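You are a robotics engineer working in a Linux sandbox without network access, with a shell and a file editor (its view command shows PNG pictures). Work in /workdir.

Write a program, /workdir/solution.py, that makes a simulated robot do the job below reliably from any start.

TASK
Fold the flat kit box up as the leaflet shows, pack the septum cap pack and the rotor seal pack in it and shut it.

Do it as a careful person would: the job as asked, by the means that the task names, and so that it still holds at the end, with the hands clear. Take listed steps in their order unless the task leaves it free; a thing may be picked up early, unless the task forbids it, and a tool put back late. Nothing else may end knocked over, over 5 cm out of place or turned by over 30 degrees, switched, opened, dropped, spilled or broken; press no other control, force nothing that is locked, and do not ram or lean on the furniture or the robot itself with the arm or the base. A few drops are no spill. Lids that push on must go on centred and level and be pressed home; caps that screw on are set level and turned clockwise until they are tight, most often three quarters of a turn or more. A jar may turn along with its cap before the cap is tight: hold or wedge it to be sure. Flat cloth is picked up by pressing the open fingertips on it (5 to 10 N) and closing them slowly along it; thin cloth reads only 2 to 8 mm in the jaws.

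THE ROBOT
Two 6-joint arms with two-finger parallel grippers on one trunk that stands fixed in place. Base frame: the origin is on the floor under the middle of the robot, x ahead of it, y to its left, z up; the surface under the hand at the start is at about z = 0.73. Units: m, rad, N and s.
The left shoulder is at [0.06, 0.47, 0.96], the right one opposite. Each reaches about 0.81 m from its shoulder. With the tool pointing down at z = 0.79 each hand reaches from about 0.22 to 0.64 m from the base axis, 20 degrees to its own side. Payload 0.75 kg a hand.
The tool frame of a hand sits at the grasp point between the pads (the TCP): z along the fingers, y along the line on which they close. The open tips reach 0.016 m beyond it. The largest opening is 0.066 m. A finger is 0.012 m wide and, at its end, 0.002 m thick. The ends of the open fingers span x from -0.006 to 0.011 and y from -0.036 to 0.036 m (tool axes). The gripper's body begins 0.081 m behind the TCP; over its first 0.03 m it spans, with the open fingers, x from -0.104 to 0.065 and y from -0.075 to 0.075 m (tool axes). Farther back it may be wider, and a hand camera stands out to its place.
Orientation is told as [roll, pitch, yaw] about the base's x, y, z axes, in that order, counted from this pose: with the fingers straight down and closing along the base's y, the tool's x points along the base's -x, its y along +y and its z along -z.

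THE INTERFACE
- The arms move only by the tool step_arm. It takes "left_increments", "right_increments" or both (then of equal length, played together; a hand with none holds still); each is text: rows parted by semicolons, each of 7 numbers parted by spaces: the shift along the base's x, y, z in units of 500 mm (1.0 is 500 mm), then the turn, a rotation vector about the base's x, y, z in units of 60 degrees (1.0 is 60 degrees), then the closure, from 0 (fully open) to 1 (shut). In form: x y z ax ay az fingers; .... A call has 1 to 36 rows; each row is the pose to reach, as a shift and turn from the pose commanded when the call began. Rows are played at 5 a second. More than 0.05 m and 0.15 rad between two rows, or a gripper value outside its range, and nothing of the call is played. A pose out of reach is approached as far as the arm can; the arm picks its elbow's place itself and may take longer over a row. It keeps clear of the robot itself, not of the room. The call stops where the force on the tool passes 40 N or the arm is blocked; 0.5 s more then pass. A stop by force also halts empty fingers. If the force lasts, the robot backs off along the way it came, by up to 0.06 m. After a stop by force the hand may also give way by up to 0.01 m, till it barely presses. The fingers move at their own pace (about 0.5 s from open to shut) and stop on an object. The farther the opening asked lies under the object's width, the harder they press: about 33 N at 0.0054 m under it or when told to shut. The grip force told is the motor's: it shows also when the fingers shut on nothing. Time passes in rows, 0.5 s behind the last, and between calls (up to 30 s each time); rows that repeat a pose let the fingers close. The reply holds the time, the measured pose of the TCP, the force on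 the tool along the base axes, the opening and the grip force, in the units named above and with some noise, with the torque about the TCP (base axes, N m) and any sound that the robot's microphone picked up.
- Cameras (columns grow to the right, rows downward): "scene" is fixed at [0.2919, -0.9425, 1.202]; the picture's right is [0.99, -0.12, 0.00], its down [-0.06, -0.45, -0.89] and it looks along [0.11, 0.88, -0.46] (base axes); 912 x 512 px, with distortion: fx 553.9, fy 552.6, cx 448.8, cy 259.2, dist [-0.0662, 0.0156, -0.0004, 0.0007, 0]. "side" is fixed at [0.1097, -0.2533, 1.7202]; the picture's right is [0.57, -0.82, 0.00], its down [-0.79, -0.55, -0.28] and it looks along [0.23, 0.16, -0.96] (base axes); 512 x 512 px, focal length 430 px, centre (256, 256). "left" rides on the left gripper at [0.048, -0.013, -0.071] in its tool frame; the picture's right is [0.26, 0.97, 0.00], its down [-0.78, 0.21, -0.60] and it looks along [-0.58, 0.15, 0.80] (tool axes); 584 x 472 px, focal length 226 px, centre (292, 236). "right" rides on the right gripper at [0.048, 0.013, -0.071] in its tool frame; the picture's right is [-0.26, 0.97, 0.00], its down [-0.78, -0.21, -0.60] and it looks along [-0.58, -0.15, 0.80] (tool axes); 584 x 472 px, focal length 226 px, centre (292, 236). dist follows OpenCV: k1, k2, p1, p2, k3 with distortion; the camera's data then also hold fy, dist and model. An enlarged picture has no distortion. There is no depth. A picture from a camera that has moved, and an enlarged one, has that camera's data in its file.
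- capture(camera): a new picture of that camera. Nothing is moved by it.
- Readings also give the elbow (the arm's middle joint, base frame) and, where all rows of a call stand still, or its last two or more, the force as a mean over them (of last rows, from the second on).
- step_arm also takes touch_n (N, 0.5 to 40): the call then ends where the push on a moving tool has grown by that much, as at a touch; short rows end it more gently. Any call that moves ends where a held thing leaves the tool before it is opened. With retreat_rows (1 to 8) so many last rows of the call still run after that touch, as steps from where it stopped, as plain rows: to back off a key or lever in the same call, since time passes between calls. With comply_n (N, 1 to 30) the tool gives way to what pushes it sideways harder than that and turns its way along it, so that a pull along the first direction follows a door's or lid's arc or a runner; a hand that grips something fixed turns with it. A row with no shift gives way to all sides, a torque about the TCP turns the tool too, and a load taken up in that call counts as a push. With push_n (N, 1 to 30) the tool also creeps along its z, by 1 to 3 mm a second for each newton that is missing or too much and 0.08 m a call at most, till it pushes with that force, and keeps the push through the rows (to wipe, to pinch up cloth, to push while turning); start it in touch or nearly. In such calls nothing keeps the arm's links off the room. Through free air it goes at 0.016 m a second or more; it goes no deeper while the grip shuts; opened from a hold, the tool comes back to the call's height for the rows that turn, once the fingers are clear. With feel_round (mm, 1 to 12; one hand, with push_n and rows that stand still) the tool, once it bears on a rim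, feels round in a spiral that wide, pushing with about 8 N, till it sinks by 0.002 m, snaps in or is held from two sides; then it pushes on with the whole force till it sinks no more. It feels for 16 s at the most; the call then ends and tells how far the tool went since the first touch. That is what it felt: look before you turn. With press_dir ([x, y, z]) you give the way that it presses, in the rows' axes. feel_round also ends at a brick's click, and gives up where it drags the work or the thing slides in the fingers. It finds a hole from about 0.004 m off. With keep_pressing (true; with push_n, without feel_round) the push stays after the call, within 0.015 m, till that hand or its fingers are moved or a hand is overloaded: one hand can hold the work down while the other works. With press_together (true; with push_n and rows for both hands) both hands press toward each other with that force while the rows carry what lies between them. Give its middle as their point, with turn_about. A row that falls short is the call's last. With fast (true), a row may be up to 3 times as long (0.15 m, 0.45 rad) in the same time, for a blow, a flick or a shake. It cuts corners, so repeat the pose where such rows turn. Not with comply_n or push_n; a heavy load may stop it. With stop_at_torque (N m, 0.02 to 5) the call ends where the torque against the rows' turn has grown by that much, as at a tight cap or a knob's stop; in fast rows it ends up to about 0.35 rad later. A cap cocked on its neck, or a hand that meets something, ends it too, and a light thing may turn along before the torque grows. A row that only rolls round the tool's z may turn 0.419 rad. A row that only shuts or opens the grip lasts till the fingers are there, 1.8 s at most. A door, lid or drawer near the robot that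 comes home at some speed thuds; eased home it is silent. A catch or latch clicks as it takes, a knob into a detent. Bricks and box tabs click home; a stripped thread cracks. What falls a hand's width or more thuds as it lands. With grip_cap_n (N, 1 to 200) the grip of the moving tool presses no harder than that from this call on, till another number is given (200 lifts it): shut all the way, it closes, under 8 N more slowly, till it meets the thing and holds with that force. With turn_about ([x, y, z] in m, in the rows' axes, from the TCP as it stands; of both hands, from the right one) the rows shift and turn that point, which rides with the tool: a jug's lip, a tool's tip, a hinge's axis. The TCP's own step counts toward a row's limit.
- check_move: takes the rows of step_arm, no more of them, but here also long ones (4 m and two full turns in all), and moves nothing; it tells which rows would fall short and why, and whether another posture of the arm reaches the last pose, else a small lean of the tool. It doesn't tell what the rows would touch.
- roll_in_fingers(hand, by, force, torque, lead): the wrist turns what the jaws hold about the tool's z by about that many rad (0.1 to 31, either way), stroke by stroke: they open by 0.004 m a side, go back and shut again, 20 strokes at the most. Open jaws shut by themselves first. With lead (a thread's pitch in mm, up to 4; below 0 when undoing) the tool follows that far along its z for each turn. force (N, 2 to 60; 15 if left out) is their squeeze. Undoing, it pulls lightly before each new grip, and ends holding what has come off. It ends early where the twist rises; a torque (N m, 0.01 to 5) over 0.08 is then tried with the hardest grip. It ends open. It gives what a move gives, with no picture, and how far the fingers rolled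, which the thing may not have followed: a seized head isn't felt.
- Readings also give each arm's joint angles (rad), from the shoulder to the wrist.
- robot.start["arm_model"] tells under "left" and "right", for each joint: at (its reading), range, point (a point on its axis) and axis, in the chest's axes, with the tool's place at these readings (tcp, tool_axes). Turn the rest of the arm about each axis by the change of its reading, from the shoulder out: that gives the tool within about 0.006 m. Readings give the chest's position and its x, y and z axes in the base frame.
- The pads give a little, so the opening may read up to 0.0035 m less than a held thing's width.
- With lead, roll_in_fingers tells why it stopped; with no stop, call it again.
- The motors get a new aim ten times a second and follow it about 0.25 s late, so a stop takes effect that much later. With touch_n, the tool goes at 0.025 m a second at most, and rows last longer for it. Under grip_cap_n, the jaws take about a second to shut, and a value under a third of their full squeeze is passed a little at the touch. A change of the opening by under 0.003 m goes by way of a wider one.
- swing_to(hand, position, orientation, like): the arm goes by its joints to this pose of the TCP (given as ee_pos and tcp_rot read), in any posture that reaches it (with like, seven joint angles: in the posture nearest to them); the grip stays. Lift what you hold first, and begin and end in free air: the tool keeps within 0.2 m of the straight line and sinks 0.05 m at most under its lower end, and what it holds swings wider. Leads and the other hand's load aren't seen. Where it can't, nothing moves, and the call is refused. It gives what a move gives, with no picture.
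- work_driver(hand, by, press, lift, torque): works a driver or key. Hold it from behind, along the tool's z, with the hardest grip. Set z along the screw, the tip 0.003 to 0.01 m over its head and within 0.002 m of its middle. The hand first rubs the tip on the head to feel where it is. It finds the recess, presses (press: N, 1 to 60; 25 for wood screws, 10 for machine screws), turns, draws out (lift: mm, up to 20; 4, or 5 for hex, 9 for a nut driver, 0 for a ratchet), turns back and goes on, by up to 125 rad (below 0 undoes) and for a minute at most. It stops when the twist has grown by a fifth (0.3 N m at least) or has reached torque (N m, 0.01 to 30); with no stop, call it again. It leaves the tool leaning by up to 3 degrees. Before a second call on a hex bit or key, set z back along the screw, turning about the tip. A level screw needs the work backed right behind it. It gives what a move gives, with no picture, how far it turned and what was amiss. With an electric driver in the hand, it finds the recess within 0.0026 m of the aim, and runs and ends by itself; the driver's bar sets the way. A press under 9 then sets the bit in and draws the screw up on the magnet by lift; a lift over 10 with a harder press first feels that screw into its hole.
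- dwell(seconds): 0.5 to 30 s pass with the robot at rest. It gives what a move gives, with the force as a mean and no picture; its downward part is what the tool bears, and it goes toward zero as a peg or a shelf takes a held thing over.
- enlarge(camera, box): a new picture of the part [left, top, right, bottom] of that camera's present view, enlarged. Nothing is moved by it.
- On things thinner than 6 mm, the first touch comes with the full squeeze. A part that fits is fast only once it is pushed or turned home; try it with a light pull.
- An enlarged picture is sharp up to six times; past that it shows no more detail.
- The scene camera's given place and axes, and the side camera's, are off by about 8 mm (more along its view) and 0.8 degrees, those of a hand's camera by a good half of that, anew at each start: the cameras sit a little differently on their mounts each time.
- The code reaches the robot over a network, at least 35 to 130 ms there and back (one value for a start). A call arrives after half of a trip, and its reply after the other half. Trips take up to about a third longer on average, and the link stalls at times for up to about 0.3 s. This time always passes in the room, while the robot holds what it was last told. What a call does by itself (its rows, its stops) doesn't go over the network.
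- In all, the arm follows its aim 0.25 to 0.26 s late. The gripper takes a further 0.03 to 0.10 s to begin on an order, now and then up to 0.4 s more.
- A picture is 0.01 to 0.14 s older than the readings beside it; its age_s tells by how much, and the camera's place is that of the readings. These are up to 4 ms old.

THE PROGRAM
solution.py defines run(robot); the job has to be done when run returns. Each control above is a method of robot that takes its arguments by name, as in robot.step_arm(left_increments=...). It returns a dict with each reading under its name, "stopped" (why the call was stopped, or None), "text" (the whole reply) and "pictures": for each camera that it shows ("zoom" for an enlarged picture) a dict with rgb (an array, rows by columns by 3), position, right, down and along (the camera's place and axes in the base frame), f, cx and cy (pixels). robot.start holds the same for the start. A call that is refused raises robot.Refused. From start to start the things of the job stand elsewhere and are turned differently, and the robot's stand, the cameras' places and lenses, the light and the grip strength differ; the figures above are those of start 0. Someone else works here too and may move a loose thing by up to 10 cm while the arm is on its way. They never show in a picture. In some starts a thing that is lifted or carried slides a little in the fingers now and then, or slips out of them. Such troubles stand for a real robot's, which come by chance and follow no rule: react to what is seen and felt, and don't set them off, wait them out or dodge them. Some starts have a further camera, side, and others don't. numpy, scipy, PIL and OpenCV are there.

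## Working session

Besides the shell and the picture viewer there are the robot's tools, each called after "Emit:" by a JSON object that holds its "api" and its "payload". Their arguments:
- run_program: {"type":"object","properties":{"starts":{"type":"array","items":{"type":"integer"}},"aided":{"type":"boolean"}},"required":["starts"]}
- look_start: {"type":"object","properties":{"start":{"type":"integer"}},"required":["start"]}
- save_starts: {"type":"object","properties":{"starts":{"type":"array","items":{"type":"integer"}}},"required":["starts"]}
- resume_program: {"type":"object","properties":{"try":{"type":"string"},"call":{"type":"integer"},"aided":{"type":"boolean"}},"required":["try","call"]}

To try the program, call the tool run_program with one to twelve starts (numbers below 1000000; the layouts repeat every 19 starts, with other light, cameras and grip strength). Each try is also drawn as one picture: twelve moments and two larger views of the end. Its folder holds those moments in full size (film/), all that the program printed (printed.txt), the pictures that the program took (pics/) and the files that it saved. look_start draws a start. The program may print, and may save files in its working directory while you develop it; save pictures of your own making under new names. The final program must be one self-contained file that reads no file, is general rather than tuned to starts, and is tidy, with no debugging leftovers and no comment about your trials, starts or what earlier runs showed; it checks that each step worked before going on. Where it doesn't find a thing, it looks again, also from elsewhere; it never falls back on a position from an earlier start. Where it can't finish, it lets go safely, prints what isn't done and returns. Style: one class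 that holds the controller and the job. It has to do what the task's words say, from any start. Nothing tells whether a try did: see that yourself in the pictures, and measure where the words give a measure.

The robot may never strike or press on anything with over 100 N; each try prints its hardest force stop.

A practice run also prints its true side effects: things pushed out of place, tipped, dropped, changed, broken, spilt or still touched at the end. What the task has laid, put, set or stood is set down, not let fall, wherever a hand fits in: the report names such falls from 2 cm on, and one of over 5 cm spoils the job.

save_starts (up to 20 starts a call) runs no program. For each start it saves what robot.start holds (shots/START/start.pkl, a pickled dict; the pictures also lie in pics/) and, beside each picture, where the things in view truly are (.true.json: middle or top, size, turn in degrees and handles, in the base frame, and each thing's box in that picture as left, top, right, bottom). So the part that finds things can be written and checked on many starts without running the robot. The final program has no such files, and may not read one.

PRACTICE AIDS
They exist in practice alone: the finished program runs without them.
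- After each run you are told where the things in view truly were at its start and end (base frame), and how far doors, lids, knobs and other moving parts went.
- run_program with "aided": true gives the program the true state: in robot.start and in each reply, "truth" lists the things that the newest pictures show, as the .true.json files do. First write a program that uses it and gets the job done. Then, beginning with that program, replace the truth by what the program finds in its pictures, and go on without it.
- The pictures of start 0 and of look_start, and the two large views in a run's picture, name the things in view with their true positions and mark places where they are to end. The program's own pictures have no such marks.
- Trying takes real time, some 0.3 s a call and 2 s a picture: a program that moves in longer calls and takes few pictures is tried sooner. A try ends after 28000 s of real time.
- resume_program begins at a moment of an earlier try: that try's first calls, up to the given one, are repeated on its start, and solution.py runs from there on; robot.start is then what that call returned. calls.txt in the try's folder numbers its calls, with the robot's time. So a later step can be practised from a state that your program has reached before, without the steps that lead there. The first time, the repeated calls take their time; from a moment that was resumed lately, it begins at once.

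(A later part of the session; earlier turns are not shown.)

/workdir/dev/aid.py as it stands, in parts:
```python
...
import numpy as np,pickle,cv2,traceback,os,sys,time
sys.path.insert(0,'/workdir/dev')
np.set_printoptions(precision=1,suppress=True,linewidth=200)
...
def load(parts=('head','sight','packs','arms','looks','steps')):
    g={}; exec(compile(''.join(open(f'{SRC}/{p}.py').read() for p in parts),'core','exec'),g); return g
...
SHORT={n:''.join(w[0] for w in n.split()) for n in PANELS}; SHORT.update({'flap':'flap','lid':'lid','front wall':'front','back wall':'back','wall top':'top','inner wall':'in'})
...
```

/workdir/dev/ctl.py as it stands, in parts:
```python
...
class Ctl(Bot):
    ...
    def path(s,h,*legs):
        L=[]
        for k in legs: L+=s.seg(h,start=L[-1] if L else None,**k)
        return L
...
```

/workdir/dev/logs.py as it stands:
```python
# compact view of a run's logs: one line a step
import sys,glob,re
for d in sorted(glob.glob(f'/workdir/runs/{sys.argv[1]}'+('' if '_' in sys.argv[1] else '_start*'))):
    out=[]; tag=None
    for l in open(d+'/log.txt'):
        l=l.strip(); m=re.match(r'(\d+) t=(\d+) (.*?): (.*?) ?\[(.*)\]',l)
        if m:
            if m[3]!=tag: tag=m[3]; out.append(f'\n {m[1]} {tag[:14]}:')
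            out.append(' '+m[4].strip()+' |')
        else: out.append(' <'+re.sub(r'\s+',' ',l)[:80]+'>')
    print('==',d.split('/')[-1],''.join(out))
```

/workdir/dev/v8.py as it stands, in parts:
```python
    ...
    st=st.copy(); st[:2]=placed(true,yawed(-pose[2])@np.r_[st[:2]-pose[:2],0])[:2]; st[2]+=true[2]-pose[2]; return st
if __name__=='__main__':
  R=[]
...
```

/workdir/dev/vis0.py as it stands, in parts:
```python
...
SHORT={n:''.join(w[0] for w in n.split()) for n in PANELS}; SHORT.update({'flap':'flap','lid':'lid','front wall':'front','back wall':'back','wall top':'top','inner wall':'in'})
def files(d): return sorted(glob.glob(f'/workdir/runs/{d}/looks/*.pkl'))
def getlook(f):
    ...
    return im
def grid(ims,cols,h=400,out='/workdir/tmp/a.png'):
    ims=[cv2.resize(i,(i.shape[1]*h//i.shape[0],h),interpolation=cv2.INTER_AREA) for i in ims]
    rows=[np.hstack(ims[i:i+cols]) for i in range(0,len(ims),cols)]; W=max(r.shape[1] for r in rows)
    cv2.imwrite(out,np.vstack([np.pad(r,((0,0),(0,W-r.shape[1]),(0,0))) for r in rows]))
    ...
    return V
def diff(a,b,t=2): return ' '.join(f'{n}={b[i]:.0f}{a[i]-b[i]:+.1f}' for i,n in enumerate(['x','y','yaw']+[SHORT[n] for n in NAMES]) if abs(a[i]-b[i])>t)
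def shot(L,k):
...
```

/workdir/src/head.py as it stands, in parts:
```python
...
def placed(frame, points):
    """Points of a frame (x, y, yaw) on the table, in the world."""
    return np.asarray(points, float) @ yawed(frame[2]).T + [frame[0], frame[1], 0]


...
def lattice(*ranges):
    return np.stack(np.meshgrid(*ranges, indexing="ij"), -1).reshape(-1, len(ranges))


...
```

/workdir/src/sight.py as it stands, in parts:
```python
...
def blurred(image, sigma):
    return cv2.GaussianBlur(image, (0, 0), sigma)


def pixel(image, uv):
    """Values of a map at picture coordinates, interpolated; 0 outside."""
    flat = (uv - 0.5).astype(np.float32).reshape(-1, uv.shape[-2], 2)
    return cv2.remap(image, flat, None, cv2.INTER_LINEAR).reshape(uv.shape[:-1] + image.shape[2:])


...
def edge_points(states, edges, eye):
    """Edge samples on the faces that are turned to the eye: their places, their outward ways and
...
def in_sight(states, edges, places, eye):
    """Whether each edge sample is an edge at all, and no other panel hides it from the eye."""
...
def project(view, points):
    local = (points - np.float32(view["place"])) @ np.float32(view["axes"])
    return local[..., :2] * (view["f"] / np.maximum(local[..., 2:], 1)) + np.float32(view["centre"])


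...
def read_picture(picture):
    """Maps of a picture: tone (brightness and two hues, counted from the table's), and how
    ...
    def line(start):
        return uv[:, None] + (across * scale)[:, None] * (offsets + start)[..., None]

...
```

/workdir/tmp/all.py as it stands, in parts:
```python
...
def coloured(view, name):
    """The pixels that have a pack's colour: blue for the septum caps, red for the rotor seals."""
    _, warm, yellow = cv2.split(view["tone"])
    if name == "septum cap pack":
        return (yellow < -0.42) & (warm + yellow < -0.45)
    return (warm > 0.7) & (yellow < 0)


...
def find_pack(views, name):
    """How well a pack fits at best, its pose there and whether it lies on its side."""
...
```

```bash
cd /workdir && cat > dev/lint.py <<'E'
import ast,sys,builtins,symtable,re
src=open(sys.argv[1]).read(); t=ast.parse(src); top=symtable.symtable(src,'x','exec')
G={s.get_name() for s in top.get_symbols() if s.is_assigned() or s.is_imported() or s.is_namespace()}; used=set()
def walk(tb):
    for s in tb.get_symbols():
        if s.is_global() and s.is_referenced():
            used.add(s.get_name())
            if s.get_name() not in G and not hasattr(builtins,s.get_name()): print('undefined',s.get_name(),tb.get_name())
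        elif tb.get_type()=='function' and s.is_local() and not s.is_referenced() and s.get_name() not in('_','self','attempt') and not s.get_name().startswith('.') and not any(s.get_name() in [x.get_name() for x in c.get_symbols()] for c in tb.get_children()): print('unused local',s.get_name(),tb.get_name())
    for c in tb.get_children(): walk(c)
walk(top); print('unused',G-used-{'run'})
C=[n for n in t.body if isinstance(n,ast.ClassDef)][0]; M={n.name for n in C.body if isinstance(n,ast.FunctionDef)}
A=[n for n in ast.walk(C) if isinstance(n,ast.Attribute) and isinstance(n.value,ast.Name) and n.value.id=='self']
S={n.attr for n in A if isinstance(n.ctx,ast.Store)}; L={n.attr for n in A if isinstance(n.ctx,ast.Load)}
print('missing attrs',L-S-M,'unused',(S|M)-L,'clash',S&M); print('long lines',[i+1 for i,l in enumerate(src.split('\n')) if len(l)>100],len(src.split('\n')))
E
python dev/lint.py tmp/all.py
```

```text
unused local p jacobian
unused local R jacobian
unused local ridge edge_maps
unused local moved unmoved
unused local parts relocated
unused local name fit_pack
unused local rate fit_pack
unused local last play
unused local i play
unused local part play
unused local gap withdraw
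unused local shift withdraw
unused local frames slide_box
unused local part genexpr
unused local x genexpr
unused local lean genexpr
unused local ends drag
unused local other put_aside
unused local top raise_front
unused local x pack
unused local y pack
unused {'wrapped'}
missing attrs set() unused {'grip', 'do', '__init__'} clash set()
long lines [267, 367, 381, 383, 387, 397, 398, 402, 435, 449, 469, 515, 520, 544, 563, 565, 574, 604, 654, 710, 712, 717, 727, 733, 1243, 1247, 1300, 1326, 1361, 1536, 1624] 1703
```

Emit:
{"api": "run_program", "payload": {"starts": [39,41,48,52,56], "aided": true}}

```text
start 39: the program ran to its end; ended at 189 s after 115 calls; force stops 0; side effects: none; picture: runs/061_start39/film.png
truly, at the start (base frame, m): flat kit box middle [0.268, -0.072, 0.731], turned -156.0 degrees; septum cap pack middle [0.282, 0.207, 0.742], turned -74.0 degrees; flat kit box inside top [0.269, -0.073, 0.733], turned -156.0 degrees; rotor seal pack middle [0.413, 0.157, 0.741], turned -144.0 degrees; flat kit box back wall middle [0.307, -0.16, 0.731], turned to -0.0 degrees (shut 90.0, open 0.0); flat kit box left back ear middle [0.403, -0.117, 0.731], turned to 0.0 degrees (shut 90.0, open 0.0); flat kit box left side middle [0.365, -0.03, 0.731], turned to -0.0 degrees (shut 90.0, open 0.0); flat kit box lid middle [0.343, -0.243, 0.731], turned to 0.0 degrees (shut 90.0, open 0.0); flat kit box left lid wing middle [0.431, -0.207, 0.731], turned to 0.0 degrees (shut 90.0, open 0.0); flat kit box right back ear middle [0.21, -0.201, 0.731], turned to 0.0 degrees (shut 90.0, open 0.0); flat kit box front wall middle [0.23, 0.016, 0.731], turned to -0.0 degrees (shut 90.0, open 0.0); flat kit box right side middle [0.172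, -0.114, 0.731], turned to 0.0 degrees (shut 90.0, open 0.0); flat kit box left front ear middle [0.326, 0.06, 0.731], turned to -0.0 degrees (shut 90.0, open 0.0); flat kit box wall top middle [0.219, 0.041, 0.731], turned to -0.0 degrees (shut 90.0, open 0.0); flat kit box right lid wing middle [0.257, -0.283, 0.731], turned to 0.0 degrees (shut 90.0, open 0.0); leaflet middle [0.61, -0.239, 0.863], turned -103.0 degrees
truly, at the end (base frame, m): flat kit box middle [0.268, -0.072, 0.731], turned -156.0 degrees; septum cap pack middle [0.282, 0.207, 0.742], turned -74.0 degrees; flat kit box inside top [0.269, -0.073, 0.733], turned -156.0 degrees; rotor seal pack middle [0.413, 0.157, 0.741], turned -144.0 degrees; flat kit box lid flap middle [0.377, -0.321, 0.731], turned to 0.0 degrees (shut 90.0, open 0.0); flat kit box lid middle [0.343, -0.243, 0.731], turned to 0.0 degrees (shut 90.0, open 0.0); flat kit box right lid wing middle [0.257, -0.283, 0.731], turned to 0.0 degrees (shut 90.0, open 0.0); flat kit box left lid wing middle [0.431, -0.207, 0.731], turned to 0.0 degrees (shut 90.0, open 0.0); flat kit box back wall middle [0.307, -0.16, 0.731], turned to -0.0 degrees (shut 90.0, open 0.0); flat kit box right back ear middle [0.21, -0.201, 0.731], turned to 0.0 degrees (shut 90.0, open 0.0); flat kit box left back ear middle [0.403, -0.117, 0.731], turned to 0.0 degrees (shut 90.0, open 0.0); leaflet middle [0.61, -0.239, 0.863], turned -103.0 degrees; flat kit box left front ear middle [0.326, 0.06, 0.731], turned to -0.0 degrees (shut 90.0, open 0.0); flat kit box right side middle [0.172, -0.114, 0.731], turned to 0.0 degrees (shut 90.0, open 0.0); flat kit box inner wall middle [0.208, 0.066, 0.731], turned to 0.0 degrees (shut 90.0, open 0.0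); flat kit box left side middle [0.365, -0.03, 0.731], turned to -0.0 degrees (shut 90.0, open 0.0)
truly, parts that move: flat kit box back wall turns from 90 (shut) to 0 (open) degrees: -0 at the start, -0 to -0 on the way, -0 at the end; flat kit box left back ear turns from 90 (shut) to 0 (open) degrees: 0 at the start, 0 to 0 on the way, 0 at the end; flat kit box left side turns from 90 (shut) to 0 (open) degrees: -0 at the start, -0 to -0 on the way, -0 at the end; flat kit box lid turns from 90 (shut) to 0 (open) degrees: 0 at the start, 0 to 0 on the way, 0 at the end; flat kit box left lid wing turns from 90 (shut) to 0 (open) degrees: 0 at the start, 0 to 0 on the way, 0 at the end; flat kit box right back ear turns from 90 (shut) to 0 (open) degrees: 0 at the start, 0 to 0 on the way, 0 at the end; flat kit box front wall turns from 90 (shut) to 0 (open) degrees: -0 at the start, -0 to -0 on the way, -0 at the end; flat kit box right side turns from 90 (shut) to 0 (open) degrees: 0 at the start, 0 to 0 on the way, 0 at the end
Interrupted: out of reach
Interrupted: out of reach
Not done: find the flat box and both packs; fold the far side up; fold the near side up; fold the far back ear in; fold the near back ear in; fold the far front ear in; fold the near front ear in; roll the front wall over and lock it; fold the far wing up; fold the flap up; fold the near wing up; raise the back wall; pack the septum cap pack; pack the rotor seal pack; shut the lid

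start 41: the program ran to its end; ended at 133 s after 80 calls; force stops 0; side effects: none; picture: runs/061_start41/film.png
truly, at the start (base frame, m): flat kit box middle [0.435, -0.11, 0.731], turned -158.0 degrees; septum cap pack middle [0.421, 0.172, 0.742], turned -133.0 degrees; flat kit box inside top [0.436, -0.111, 0.733], turned -158.0 degrees; rotor seal pack middle [0.609, 0.12, 0.741], turned -55.0 degrees; flat kit box right side middle [0.338, -0.15, 0.731], turned to -0.0 degrees (shut 90.0, open 0.0); flat kit box right front ear middle [0.301, -0.059, 0.731], turned to -0.0 degrees (shut 90.0, open 0.0); flat kit box front wall middle [0.399, -0.021, 0.731], turned to -0.0 degrees (shut 90.0, open 0.0); flat kit box right back ear middle [0.374, -0.238, 0.731], turned to 0.0 degrees (shut 90.0, open 0.0); flat kit box wall top middle [0.389, 0.004, 0.731], turned to -0.0 degrees (shut 90.0, open 0.0); flat kit box inner wall middle [0.379, 0.029, 0.731], turned to 0.0 degrees (shut 90.0, open 0.0); flat kit box back wall middle [0.472, -0.199, 0.731], turned to -0.0 degrees (shut 90.0, open 0.0); flat kit box left side middle [0.533, -0.07, 0.731], turned to -0.0 degrees (shut 90.0, open 0.0); flat kit box right lid wing middle [0.419, -0.321, 0.731], turned to 0.0 degrees (shut 90.0, open 0.0); flat kit box left front ear middle [0.497, 0.02, 0.731], turned to -0.0 degrees (shut 90.0, open 0.0); flat kit box lid middle [0.506, -0.282, 0.731], turned to -0.0 degrees (shut 90.0, open 0.0); flat kit box left back ear middle [0.569, -0.158, 0.731], turned to 0.0 degrees (shut 90.0, open 0.0)
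truly, at the end (base frame, m): flat kit box middle [0.435, -0.11, 0.731], turned -158.0 degrees; septum cap pack middle [0.421, 0.172, 0.742], turned -133.0 degrees; flat kit box inside top [0.436, -0.111, 0.733], turned -158.0 degrees; rotor seal pack middle [0.609, 0.12, 0.741], turned -55.0 degrees; flat kit box right back ear middle [0.374, -0.238, 0.731], turned to 0.0 degrees (shut 90.0, open 0.0); flat kit box right lid wing middle [0.419, -0.321, 0.731], turned to 0.0 degrees (shut 90.0, open 0.0); flat kit box right side middle [0.338, -0.15, 0.731], turned to -0.0 degrees (shut 90.0, open 0.0); flat kit box back wall middle [0.472, -0.199, 0.731], turned to -0.0 degrees (shut 90.0, open 0.0); flat kit box lid middle [0.506, -0.282, 0.731], turned to -0.0 degrees (shut 90.0, open 0.0); flat kit box lid flap middle [0.538, -0.362, 0.731], turned to 0.0 degrees (shut 90.0, open 0.0); flat kit box right front ear middle [0.301, -0.059, 0.731], turned to -0.0 degrees (shut 90.0, open 0.0); flat kit box left lid wing middle [0.595, -0.249, 0.731], turned to 0.0 degrees (shut 90.0, open 0.0); flat kit box inner wall middle [0.379, 0.029, 0.731], turned to 0.0 degrees (shut 90.0, open 0.0); flat kit box left back ear middle [0.569, -0.158, 0.731], turned to 0.0 degrees (shut 90.0, open 0.0); flat kit box front wall middle [0.399, -0.021, 0.731], turned to -0.0 degrees (shut 90.0, open 0.0); flat kit box wall top middle [0.389, 0.004, 0.731], turned to -0.0 degrees (shut 90.0, open 0.0)
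truly, parts that move: flat kit box right side turns from 90 (shut) to 0 (open) degrees: -0 at the start, -0 to -0 on the way, -0 at the end; flat kit box right front ear turns from 90 (shut) to 0 (open) degrees: -0 at the start, -0 to -0 on the way, -0 at the end; flat kit box front wall turns from 90 (shut) to 0 (open) degrees: -0 at the start, -0 to -0 on the way, -0 at the end; flat kit box right back ear turns from 90 (shut) to 0 (open) degrees: 0 at the start, 0 to 0 on the way, 0 at the end; flat kit box wall top turns from 90 (shut) to 0 (open) degrees: -0 at the start, -0 to -0 on the way, -0 at the end; flat kit box inner wall turns from 90 (shut) to 0 (open) degrees: 0 at the start, 0 to 0 on the way, 0 at the end; flat kit box back wall turns from 90 (shut) to 0 (open) degrees: -0 at the start, -0 to -0 on the way, -0 at the end; flat kit box left side turns from 90 (shut) to 0 (open) degrees: -0 at the start, -0 to -0 on the way, -0 at the end
Interrupted: out of reach
Interrupted: out of reach
Not done: find the flat box and both packs; fold the far side up; fold the near side up; fold the far back ear in; fold the near back ear in; fold the far front ear in; fold the near front ear in; roll the front wall over and lock it; fold the far wing up; fold the flap up; fold the near wing up; raise the back wall; pack the septum cap pack; pack the rotor seal pack; shut the lid

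start 48: the program ran to its end; ended at 184 s after 115 calls; force stops 0; side effects: none; picture: runs/061_start48/film.png
truly, at the start (base frame, m): flat kit box middle [0.459, -0.098, 0.731], turned -159.0 degrees; septum cap pack middle [0.424, 0.173, 0.742], turned -160.0 degrees; flat kit box inside top [0.46, -0.1, 0.733], turned -159.0 degrees; rotor seal pack middle [0.634, 0.172, 0.741], turned -68.0 degrees; flat kit box right side middle [0.361, -0.136, 0.731], turned to -0.0 degrees (shut 90.0, open 0.0); flat kit box right front ear middle [0.326, -0.045, 0.731], turned to -0.0 degrees (shut 90.0, open 0.0); flat kit box right back ear middle [0.395, -0.225, 0.731], turned to 0.0 degrees (shut 90.0, open 0.0); flat kit box front wall middle [0.425, -0.009, 0.731], turned to -0.0 degrees (shut 90.0, open 0.0); flat kit box wall top middle [0.415, 0.016, 0.731], turned to -0.0 degrees (shut 90.0, open 0.0); flat kit box back wall middle [0.494, -0.188, 0.731], turned to -0.0 degrees (shut 90.0, open 0.0); flat kit box inner wall middle [0.405, 0.042, 0.731], turned to 0.0 degrees (shut 90.0, open 0.0); flat kit box right lid wing middle [0.439, -0.309, 0.731], turned to 0.0 degrees (shut 90.0, open 0.0); flat kit box lid middle [0.526, -0.272, 0.731], turned to -0.0 degrees (shut 90.0, open 0.0); flat kit box left side middle [0.558, -0.06, 0.731], turned to -0.0 degrees (shut 90.0, open 0.0); flat kit box left front ear middle [0.523, 0.03, 0.731], turned to -0.0 degrees (shut 90.0, open 0.0); flat kit box left back ear middle [0.592, -0.149, 0.731], turned to 0.0 degrees (shut 90.0, open 0.0)
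truly, at the end (base frame, m): flat kit box middle [0.459, -0.098, 0.731], turned -159.0 degrees; septum cap pack middle [0.424, 0.173, 0.742], turned -160.0 degrees; flat kit box inside top [0.46, -0.1, 0.733], turned -159.0 degrees; rotor seal pack middle [0.634, 0.172, 0.741], turned -68.0 degrees; flat kit box right back ear middle [0.395, -0.225, 0.731], turned to 0.0 degrees (shut 90.0, open 0.0); flat kit box right lid wing middle [0.439, -0.309, 0.731], turned to 0.0 degrees (shut 90.0, open 0.0); flat kit box right side middle [0.361, -0.136, 0.731], turned to -0.0 degrees (shut 90.0, open 0.0); flat kit box lid middle [0.526, -0.272, 0.731], turned to -0.0 degrees (shut 90.0, open 0.0); flat kit box back wall middle [0.494, -0.188, 0.731], turned to -0.0 degrees (shut 90.0, open 0.0); flat kit box lid flap middle [0.557, -0.352, 0.731], turned to 0.0 degrees (shut 90.0, open 0.0); flat kit box right front ear middle [0.326, -0.045, 0.731], turned to -0.0 degrees (shut 90.0, open 0.0); flat kit box inner wall middle [0.405, 0.042, 0.731], turned to 0.0 degrees (shut 90.0, open 0.0); flat kit box wall top middle [0.415, 0.016, 0.731], turned to -0.0 degrees (shut 90.0, open 0.0); flat kit box left lid wing middle [0.616, -0.241, 0.731], turned to 0.0 degrees (shut 90.0, open 0.0); flat kit box left back ear middle [0.592, -0.149, 0.731], turned to 0.0 degrees (shut 90.0, open 0.0); flat kit box front wall middle [0.425, -0.009, 0.731], turned to -0.0 degrees (shut 90.0, open 0.0)
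truly, parts that move: flat kit box right side turns from 90 (shut) to 0 (open) degrees: -0 at the start, -0 to -0 on the way, -0 at the end; flat kit box right front ear turns from 90 (shut) to 0 (open) degrees: -0 at the start, -0 to -0 on the way, -0 at the end; flat kit box right back ear turns from 90 (shut) to 0 (open) degrees: 0 at the start, 0 to 0 on the way, 0 at the end; flat kit box front wall turns from 90 (shut) to 0 (open) degrees: -0 at the start, -0 to -0 on the way, -0 at the end; flat kit box wall top turns from 90 (shut) to 0 (open) degrees: -0 at the start, -0 to -0 on the way, -0 at the end; flat kit box back wall turns from 90 (shut) to 0 (open) degrees: -0 at the start, -0 to -0 on the way, -0 at the end; flat kit box inner wall turns from 90 (shut) to 0 (open) degrees: 0 at the start, 0 to 0 on the way, 0 at the end; flat kit box right lid wing turns from 90 (shut) to 0 (open) degrees: 0 at the start, 0 to 0 on the way, 0 at the end
Interrupted: out of reach
Interrupted: out of reach
Not done: find the flat box and both packs; fold the far side up; fold the near side up; fold the far back ear in; fold the near back ear in; fold the far front ear in; fold the near front ear in; roll the front wall over and lock it; fold the far wing up; fold the flap up; fold the near wing up; raise the back wall; pack the septum cap pack; pack the rotor seal pack; shut the lid

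start 52: the program ran to its end; ended at 187 s after 115 calls; force stops 0; side effects: none; picture: runs/061_start52/film.png
truly, at the start (base frame, m): flat kit box middle [0.41, -0.068, 0.731], turned -149.0 degrees; septum cap pack middle [0.336, 0.181, 0.742], turned -97.0 degrees; flat kit box inside top [0.411, -0.069, 0.733], turned -149.0 degrees; rotor seal pack middle [0.566, 0.088, 0.741], turned 160.0 degrees; flat kit box right side middle [0.32, -0.122, 0.731], turned to -0.0 degrees (shut 90.0, open 0.0); flat kit box right front ear middle [0.27, -0.039, 0.731], turned to -0.0 degrees (shut 90.0, open 0.0); flat kit box inner wall middle [0.333, 0.061, 0.731], turned to 0.0 degrees (shut 90.0, open 0.0); flat kit box wall top middle [0.347, 0.038, 0.731], turned to -0.0 degrees (shut 90.0, open 0.0); flat kit box right back ear middle [0.37, -0.204, 0.731], turned to 0.0 degrees (shut 90.0, open 0.0); flat kit box front wall middle [0.361, 0.014, 0.731], turned to -0.0 degrees (shut 90.0, open 0.0); flat kit box left front ear middle [0.45, 0.071, 0.731], turned to -0.0 degrees (shut 90.0, open 0.0); flat kit box back wall middle [0.46, -0.149, 0.731], turned to -0.0 degrees (shut 90.0, open 0.0); flat kit box right lid wing middle [0.427, -0.279, 0.731], turned to 0.0 degrees (shut 90.0, open 0.0); flat kit box left side middle [0.501, -0.013, 0.731], turned to -0.0 degrees (shut 90.0, open 0.0); flat kit box lid middle [0.507, -0.227, 0.731], turned to -0.0 degrees (shut 90.0, open 0.0); flat kit box left back ear middle [0.55, -0.094, 0.731], turned to 0.0 degrees (shut 90.0, open 0.0)
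truly, at the end (base frame, m): flat kit box middle [0.41, -0.068, 0.731], turned -149.0 degrees; septum cap pack middle [0.336, 0.181, 0.742], turned -97.0 degrees; flat kit box inside top [0.411, -0.069, 0.733], turned -149.0 degrees; rotor seal pack middle [0.566, 0.088, 0.741], turned 160.0 degrees; flat kit box right lid wing middle [0.427, -0.279, 0.731], turned to 0.0 degrees (shut 90.0, open 0.0); flat kit box right back ear middle [0.37, -0.204, 0.731], turned to 0.0 degrees (shut 90.0, open 0.0); flat kit box right side middle [0.32, -0.122, 0.731], turned to -0.0 degrees (shut 90.0, open 0.0); flat kit box lid middle [0.507, -0.227, 0.731], turned to -0.0 degrees (shut 90.0, open 0.0); flat kit box back wall middle [0.46, -0.149, 0.731], turned to -0.0 degrees (shut 90.0, open 0.0); flat kit box lid flap middle [0.552, -0.3, 0.731], turned to 0.0 degrees (shut 90.0, open 0.0); flat kit box inner wall middle [0.333, 0.061, 0.731], turned to 0.0 degrees (shut 90.0, open 0.0); flat kit box left front ear middle [0.45, 0.071, 0.731], turned to -0.0 degrees (shut 90.0, open 0.0); flat kit box wall top middle [0.347, 0.038, 0.731], turned to -0.0 degrees (shut 90.0, open 0.0); flat kit box right front ear middle [0.27, -0.039, 0.731], turned to -0.0 degrees (shut 90.0, open 0.0); flat kit box left lid wing middle [0.59, -0.18, 0.731], turned to 0.0 degrees (shut 90.0, open 0.0); flat kit box front wall middle [0.361, 0.014, 0.731], turned to -0.0 degrees (shut 90.0, open 0.0)
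truly, parts that move: flat kit box right side turns from 90 (shut) to 0 (open) degrees: -0 at the start, -0 to -0 on the way, -0 at the end; flat kit box right front ear turns from 90 (shut) to 0 (open) degrees: -0 at the start, -0 to -0 on the way, -0 at the end; flat kit box inner wall turns from 90 (shut) to 0 (open) degrees: 0 at the start, 0 to 0 on the way, 0 at the end; flat kit box wall top turns from 90 (shut) to 0 (open) degrees: -0 at the start, -0 to -0 on the way, -0 at the end; flat kit box right back ear turns from 90 (shut) to 0 (open) degrees: 0 at the start, 0 to 0 on the way, 0 at the end; flat kit box front wall turns from 90 (shut) to 0 (open) degrees: -0 at the start, -0 to -0 on the way, -0 at the end; flat kit box left front ear turns from 90 (shut) to 0 (open) degrees: -0 at the start, -0 to -0 on the way, -0 at the end; flat kit box back wall turns from 90 (shut) to 0 (open) degrees: -0 at the start, -0 to -0 on the way, -0 at the end
Interrupted: out of reach
Interrupted: out of reach
Not done: find the flat box and both packs; fold the far side up; fold the near side up; fold the far back ear in; fold the near back ear in; fold the far front ear in; fold the near front ear in; roll the front wall over and lock it; fold the far wing up; fold the flap up; fold the near wing up; raise the back wall; pack the septum cap pack; pack the rotor seal pack; shut the lid

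start 56: the program ran to its end; ended at 181 s after 115 calls; force stops 0; side effects: none; picture: runs/061_start56/film.png
truly, at the start (base frame, m): flat kit box middle [0.43, -0.132, 0.731], turned -155.0 degrees; septum cap pack middle [0.432, 0.195, 0.742], turned -142.0 degrees; flat kit box inside top [0.43, -0.133, 0.733], turned -155.0 degrees; rotor seal pack middle [0.567, 0.091, 0.741], turned -169.0 degrees; flat kit box right front ear middle [0.293, -0.088, 0.731], turned to -0.0 degrees (shut 90.0, open 0.0); flat kit box right side middle [0.334, -0.176, 0.731], turned to -0.0 degrees (shut 90.0, open 0.0); flat kit box front wall middle [0.389, -0.045, 0.731], turned to -0.0 degrees (shut 90.0, open 0.0); flat kit box wall top middle [0.378, -0.02, 0.731], turned to -0.0 degrees (shut 90.0, open 0.0); flat kit box inner wall middle [0.367, 0.005, 0.731], turned to 0.0 degrees (shut 90.0, open 0.0); flat kit box right back ear middle [0.374, -0.262, 0.731], turned to 0.0 degrees (shut 90.0, open 0.0); flat kit box back wall middle [0.47, -0.219, 0.731], turned to -0.0 degrees (shut 90.0, open 0.0); flat kit box left front ear middle [0.485, 0.001, 0.731], turned to -0.0 degrees (shut 90.0, open 0.0); flat kit box left side middle [0.526, -0.087, 0.731], turned to -0.0 degrees (shut 90.0, open 0.0); flat kit box left back ear middle [0.565, -0.174, 0.731], turned to 0.0 degrees (shut 90.0, open 0.0); flat kit box right lid wing middle [0.423, -0.343, 0.731], turned to 0.0 degrees (shut 90.0, open 0.0); flat kit box lid middle [0.508, -0.301, 0.731], turned to -0.0 degrees (shut 90.0, open 0.0)
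truly, at the end (base frame, m): flat kit box middle [0.43, -0.132, 0.731], turned -155.0 degrees; septum cap pack middle [0.432, 0.195, 0.742], turned -142.0 degrees; flat kit box inside top [0.43, -0.133, 0.733], turned -155.0 degrees; rotor seal pack middle [0.567, 0.091, 0.741], turned -169.0 degrees; flat kit box right back ear middle [0.374, -0.262, 0.731], turned to 0.0 degrees (shut 90.0, open 0.0); flat kit box right lid wing middle [0.423, -0.343, 0.731], turned to 0.0 degrees (shut 90.0, open 0.0); flat kit box right side middle [0.334, -0.176, 0.731], turned to -0.0 degrees (shut 90.0, open 0.0); flat kit box back wall middle [0.47, -0.219, 0.731], turned to -0.0 degrees (shut 90.0, open 0.0); flat kit box lid middle [0.508, -0.301, 0.731], turned to -0.0 degrees (shut 90.0, open 0.0); flat kit box right front ear middle [0.293, -0.088, 0.731], turned to -0.0 degrees (shut 90.0, open 0.0); flat kit box lid flap middle [0.544, -0.379, 0.731], turned to 0.0 degrees (shut 90.0, open 0.0); flat kit box front wall middle [0.389, -0.045, 0.731], turned to -0.0 degrees (shut 90.0, open 0.0); flat kit box left back ear middle [0.565, -0.174, 0.731], turned to 0.0 degrees (shut 90.0, open 0.0); flat kit box left lid wing middle [0.595, -0.264, 0.731], turned to 0.0 degrees (shut 90.0, open 0.0); flat kit box wall top middle [0.378, -0.02, 0.731], turned to -0.0 degrees (shut 90.0, open 0.0); flat kit box left side middle [0.526, -0.087, 0.731], turned to -0.0 degrees (shut 90.0, open 0.0)
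truly, parts that move: flat kit box right front ear turns from 90 (shut) to 0 (open) degrees: -0 at the start, -0 to -0 on the way, -0 at the end; flat kit box right side turns from 90 (shut) to 0 (open) degrees: -0 at the start, -0 to -0 on the way, -0 at the end; flat kit box front wall turns from 90 (shut) to 0 (open) degrees: -0 at the start, -0 to -0 on the way, -0 at the end; flat kit box wall top turns from 90 (shut) to 0 (open) degrees: -0 at the start, -0 to -0 on the way, -0 at the end; flat kit box inner wall turns from 90 (shut) to 0 (open) degrees: 0 at the start, 0 to 0 on the way, 0 at the end; flat kit box right back ear turns from 90 (shut) to 0 (open) degrees: 0 at the start, 0 to 0 on the way, 0 at the end; flat kit box back wall turns from 90 (shut) to 0 (open) degrees: -0 at the start, -0 to -0 on the way, -0 at the end; flat kit box left front ear turns from 90 (shut) to 0 (open) degrees: -0 at the start, -0 to -0 on the way, -0 at the end
Interrupted: out of reach
Interrupted: out of reach
Not done: find the flat box and both packs; fold the far side up; fold the near side up; fold the far back ear in; fold the near back ear in; fold the far front ear in; fold the near front ear in; roll the front wall over and lock it; fold the far wing up; fold the flap up; fold the near wing up; raise the back wall; pack the septum cap pack; pack the rotor seal pack; shut the lid
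```

```bash
cd /workdir && python dev/logs.py 061 | cut -c1-900; cat runs/061_start39/log.txt | head -3
```

```text
== 061_start39 
 44 survey: q77 | <PACK sep [280 209 -74] v3> <PACK rot [411 156 35] v12> <FAIL 69 out of reach locate/route/solve> <PACK rot [410 158 35] v13> <FAIL 99 out of reach locate/route/solve>
== 061_start41 
 44 survey: q91 | <PACK sep [422 175 48] v3> <PACK rot [610 124 -54] v3> <FAIL 54 out of reach locate/route/solve> <TEXT 57 left hand out of reach, approached as far as the arm can: row 2 (row 2: > <PACK rot [610 123 -55]> <FAIL 64 out of reach locate/route/solve> <TEXT 67 left hand out of reach, approached as far as the arm can: row 2 (row 2: >
== 061_start48 
 44 survey: q90 | <PACK sep [423 177 20] v3> <PACK rot [632 177 -67] v12> <FAIL 69 out of reach locate/route/solve> <PACK rot [631 178 -67] v13> <FAIL 99 out of reach locate/route/solve>
== 061_start52 
 44 survey: q90 | <PACK sep [340 181 -97] v3> <PACK rot [570 89 -20] v12> <FAIL 69 out of reach locate/route/solve> <PACK rot [569 89 -24] v13 ERR[-0. 2. -4.]> <FAIL 99 out of reach locate/route/solve>
== 061_start56 
 44 survey: q89 | <PACK sep [435 193 37] v3> <PACK rot [568 90 12] v12> <FAIL 69 out of reach locate/route/solve> <PACK rot [569 90 12] v13> <FAIL 99 out of reach locate/route/solve>
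44 t=88 survey:  q77 [267. -72.  24.] 0.9s
   PACK sep [280 209 -74] v3
   PACK rot [411 156  35] v12
```

```bash
cd /workdir && cat > dev/vis.py <<'E'
# offline access to recorded looks (runs 061 on)
import sys,glob,pickle,cv2,numpy as np,time,os
sys.path.insert(0,'/workdir/dev')
from aid import *
np.set_printoptions(precision=1,suppress=True,linewidth=220)
def files(d): return sorted(glob.glob(f'/workdir/runs/{d}/looks/*.pkl'))
def getlook(f,read=True):
    if ':' in f: d,n=f.split(':'); f=min(files(d),key=lambda f:abs(int(f[-8:-4])-int(n)))
    L=pickle.load(open(f,'rb')); L['id']=f.split('/')[-3]+':'+str(int(f[-8:-4]))
    for v in L['views'] if read else ():
        v['rgb']=cv2.imdecode(v['jpg'],1); v.update(read_picture(dict(rgb=v['rgb'],f=v['f'],cx=v['centre'][0],cy=v['centre'][1])))
    return L
def big(v,sc=2): return cv2.resize(v['rgb'][...,::-1],None,fx=sc,fy=sc,interpolation=cv2.INTER_CUBIC)
def overlay(v,st,sc=2,col=(0,255,255),im=None):
    im=big(v,sc) if im is None else im
    P,o,n=edge_points(st[None],FINE_EDGES,v['place']); s=in_sight(st[None],FINE_EDGES,P,v['place'])
    for u in project(v,P[s])*sc-.5:
        if np.abs(u).max()<5000: cv2.circle(im,tuple(np.round(u*8).astype(int)),10,col,-1,cv2.LINE_AA,3)
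    return im
def grid(ims,cols,h=400,out='/workdir/tmp/a.png'):
    ims=[cv2.resize(i,(i.shape[1]*h//i.shape[0],h),interpolation=cv2.INTER_AREA) for i in ims]
    rows=[np.hstack(ims[i:i+cols]) for i in range(0,len(ims),cols)]; W=max(r.shape[1] for r in rows)
    cv2.imwrite(out,np.vstack([np.pad(r,((0,0),(0,W-r.shape[1]),(0,0))) for r in rows]))
def diff(a,b,t=2): return ' '.join(f'{n}={b[i]:.0f}{a[i]-b[i]:+.1f}' for i,n in enumerate(['x','y','yaw']+[SHORT[n] for n in NAMES]) if abs(a[i]-b[i])>t)
if __name__=='__main__':
    ims=[]
    for a in sys.argv[1:]:
        L=getlook(a); print(L['id'],L['tag'],f"q{L['fit']:.2f}",L['state'].round().astype(int),'' if L['true'] is None else diff(L['state'],L['true']))
        ims+=[overlay(v,L['state']) if os.environ.get('OV') else big(v) for v in L['views'][-4:]]
    grid(ims,min(4,len(L['views'])),int(os.environ.get('H',380)))
E
cat > dev/p3.py <<'E'
from vis import *
ims=[]
for a in sys.argv[1:]:
    L=getlook(a); v=L['views'][-1] if len(L['views'])<4 else L['views'][0]
    print(L['id'],[(n[:3],find_pack([v],n)) for n in PACKS])
    ims+=[v['rgb'][...,::-1],(np.dstack([coloured(v,'septum cap pack')*1.0+(1-v['kinds'][...,2])*.3,v['kinds'][...,0]*.5+v['kinds'][...,1],coloured(v,'rotor seal pack')+v['kinds'][...,1]]).clip(0,1)*255).astype('u1')]
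grid(ims,4,380)
E
OMP_NUM_THREADS=1 python dev/p3.py 061_start39:69 061_start39:50 061_start41:54 061_start56:69
```

```text
061_start39:69 [('sep', (0, None, False)), ('rot', (0, None, False))]
061_start39:49 [('sep', (np.float64(0.5699044110102809), array([279.4, 208.4, -73.3]), False)), ('rot', (np.float64(0.39019188628189955), array([409.3, 158. ,  36.6]), False))]
061_start41:54 [('sep', (0, None, False)), ('rot', (np.float64(0.545116598608308), array([609.9, 123.6, -54.7]), False))]
061_start56:69 [('sep', (np.float64(0.778510395721874), array([436. , 193.1,  37.9]), False)), ('rot', (np.float64(0.16754824148423683), array([568.8,  88.4,   5.6]), False))]
```

View /workdir/tmp/a.png

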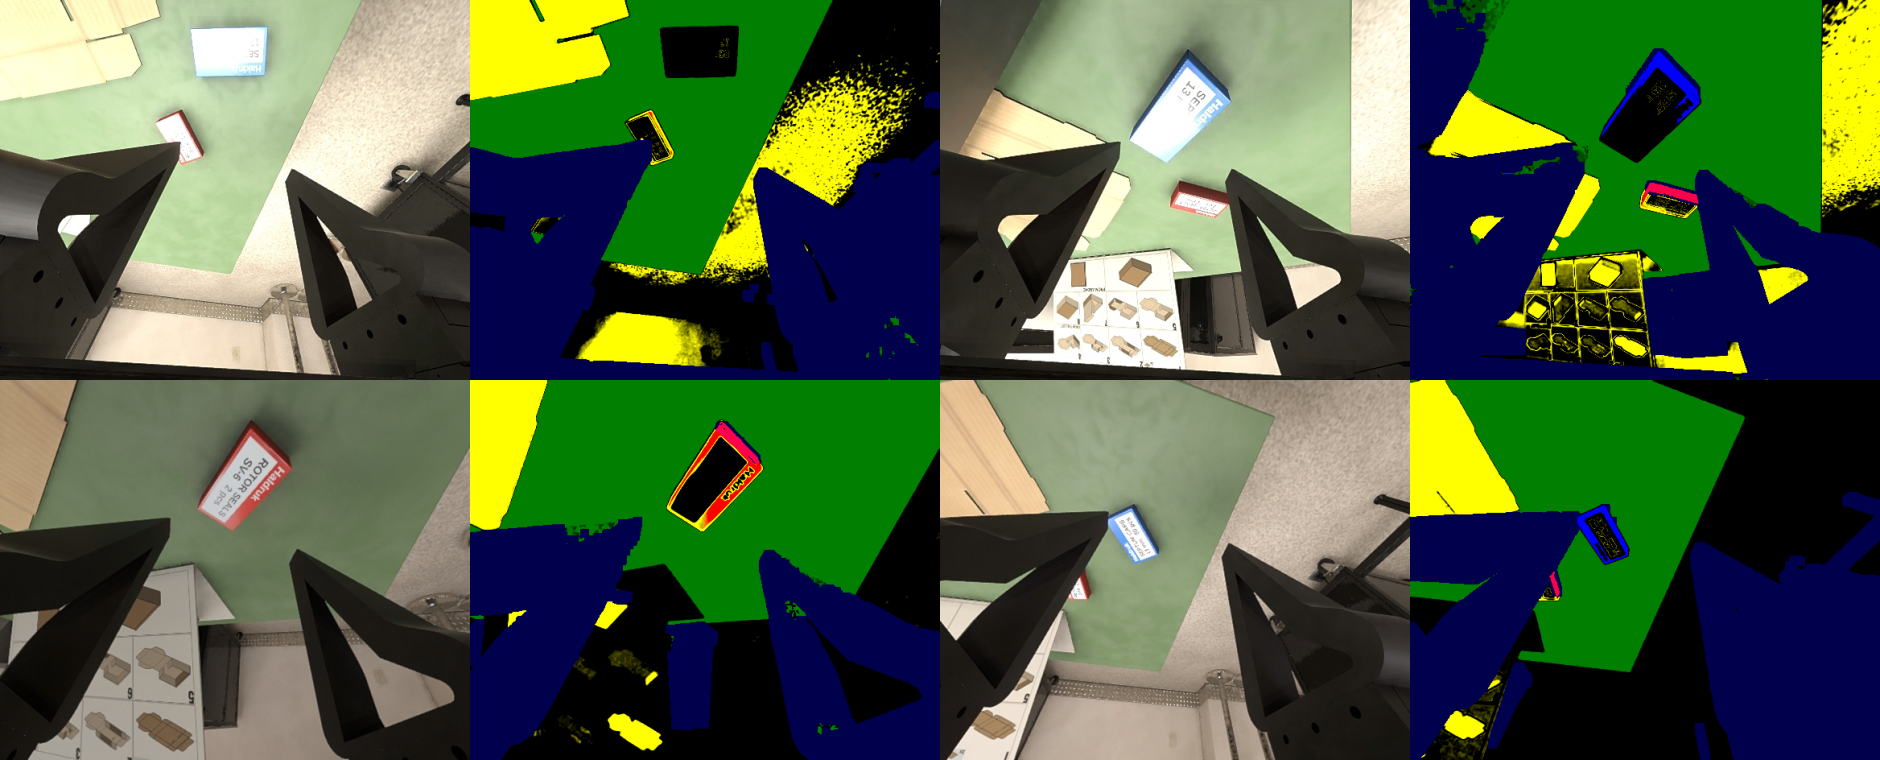

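```bash
cd /workdir && cat > dev/p4.py <<'E'
from vis import *
rng=np.random.default_rng(0); P={k:[] for k in('sep','rot','card','label')}; A={k:[] for k in P}
for d in sorted(glob.glob('/workdir/runs/061_*')):
    d=d.split('/')[-1]; Ls=[getlook(f) for f in files(d)]; packs=Ls[-1]['packs']; st=Ls[-1]['state']
    for L in Ls:
        if L['tag']!='locate': continue
        for v in L['views']:
            lg=np.log(blurred(v['rgb'].astype('f'),.7)+5); raw=np.dstack([lg[...,1],lg[...,0]-lg[...,1],lg[...,1]-lg[...,2]])
            def add(k,W):
                uv=project(v,W)[None]; ok=(pixel(v['kinds'],uv)[0,:,2]>.9)&(pixel(v['kinds'],uv)[0,:,0]<.5)
                P[k].append(pixel(v['tone'],uv)[0][ok]); A[k].append(pixel(raw,uv)[0][ok])
            for n,p in packs.items():
                l,w,h=PACKS[n]; add(n[:3],placed(p,lattice(np.linspace(-l/2+4,l/2-4,14),[-w/2+2,w/2-2],[h]))); add('label',placed(p,lattice([-20,0,20],[0],[h])))
            add('card',placed(st,lattice([-60,0,60],[-200,-100,0,100,150],[3])))
out=[]
for D,o in((P,0),(A,-.2)):
    im=np.full((700,900,3),255,'u1')
    for x in np.arange(-1,1.6,.1): cv2.line(im,(int(300+x*500),0),(int(300+x*500),700),(200,)*3 if abs(x)>.01 else (0,0,0)); cv2.line(im,(0,int(300-x*500)),(900,int(300-x*500)),(200,)*3 if abs(x)>.01 else (0,0,0))
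    for k,c in dict(sep=(255,0,0),rot=(0,0,255),card=(0,160,200),label=(0,0,0)).items():
        for t in np.vstack(D[k]): cv2.circle(im,(int(300+t[1]*500),int(300-t[2]*500)),2,c,-1)
    out.append(im)
grid(out,2,600)
E
OMP_NUM_THREADS=1 python dev/p4.py
```

```text
(no output)
```

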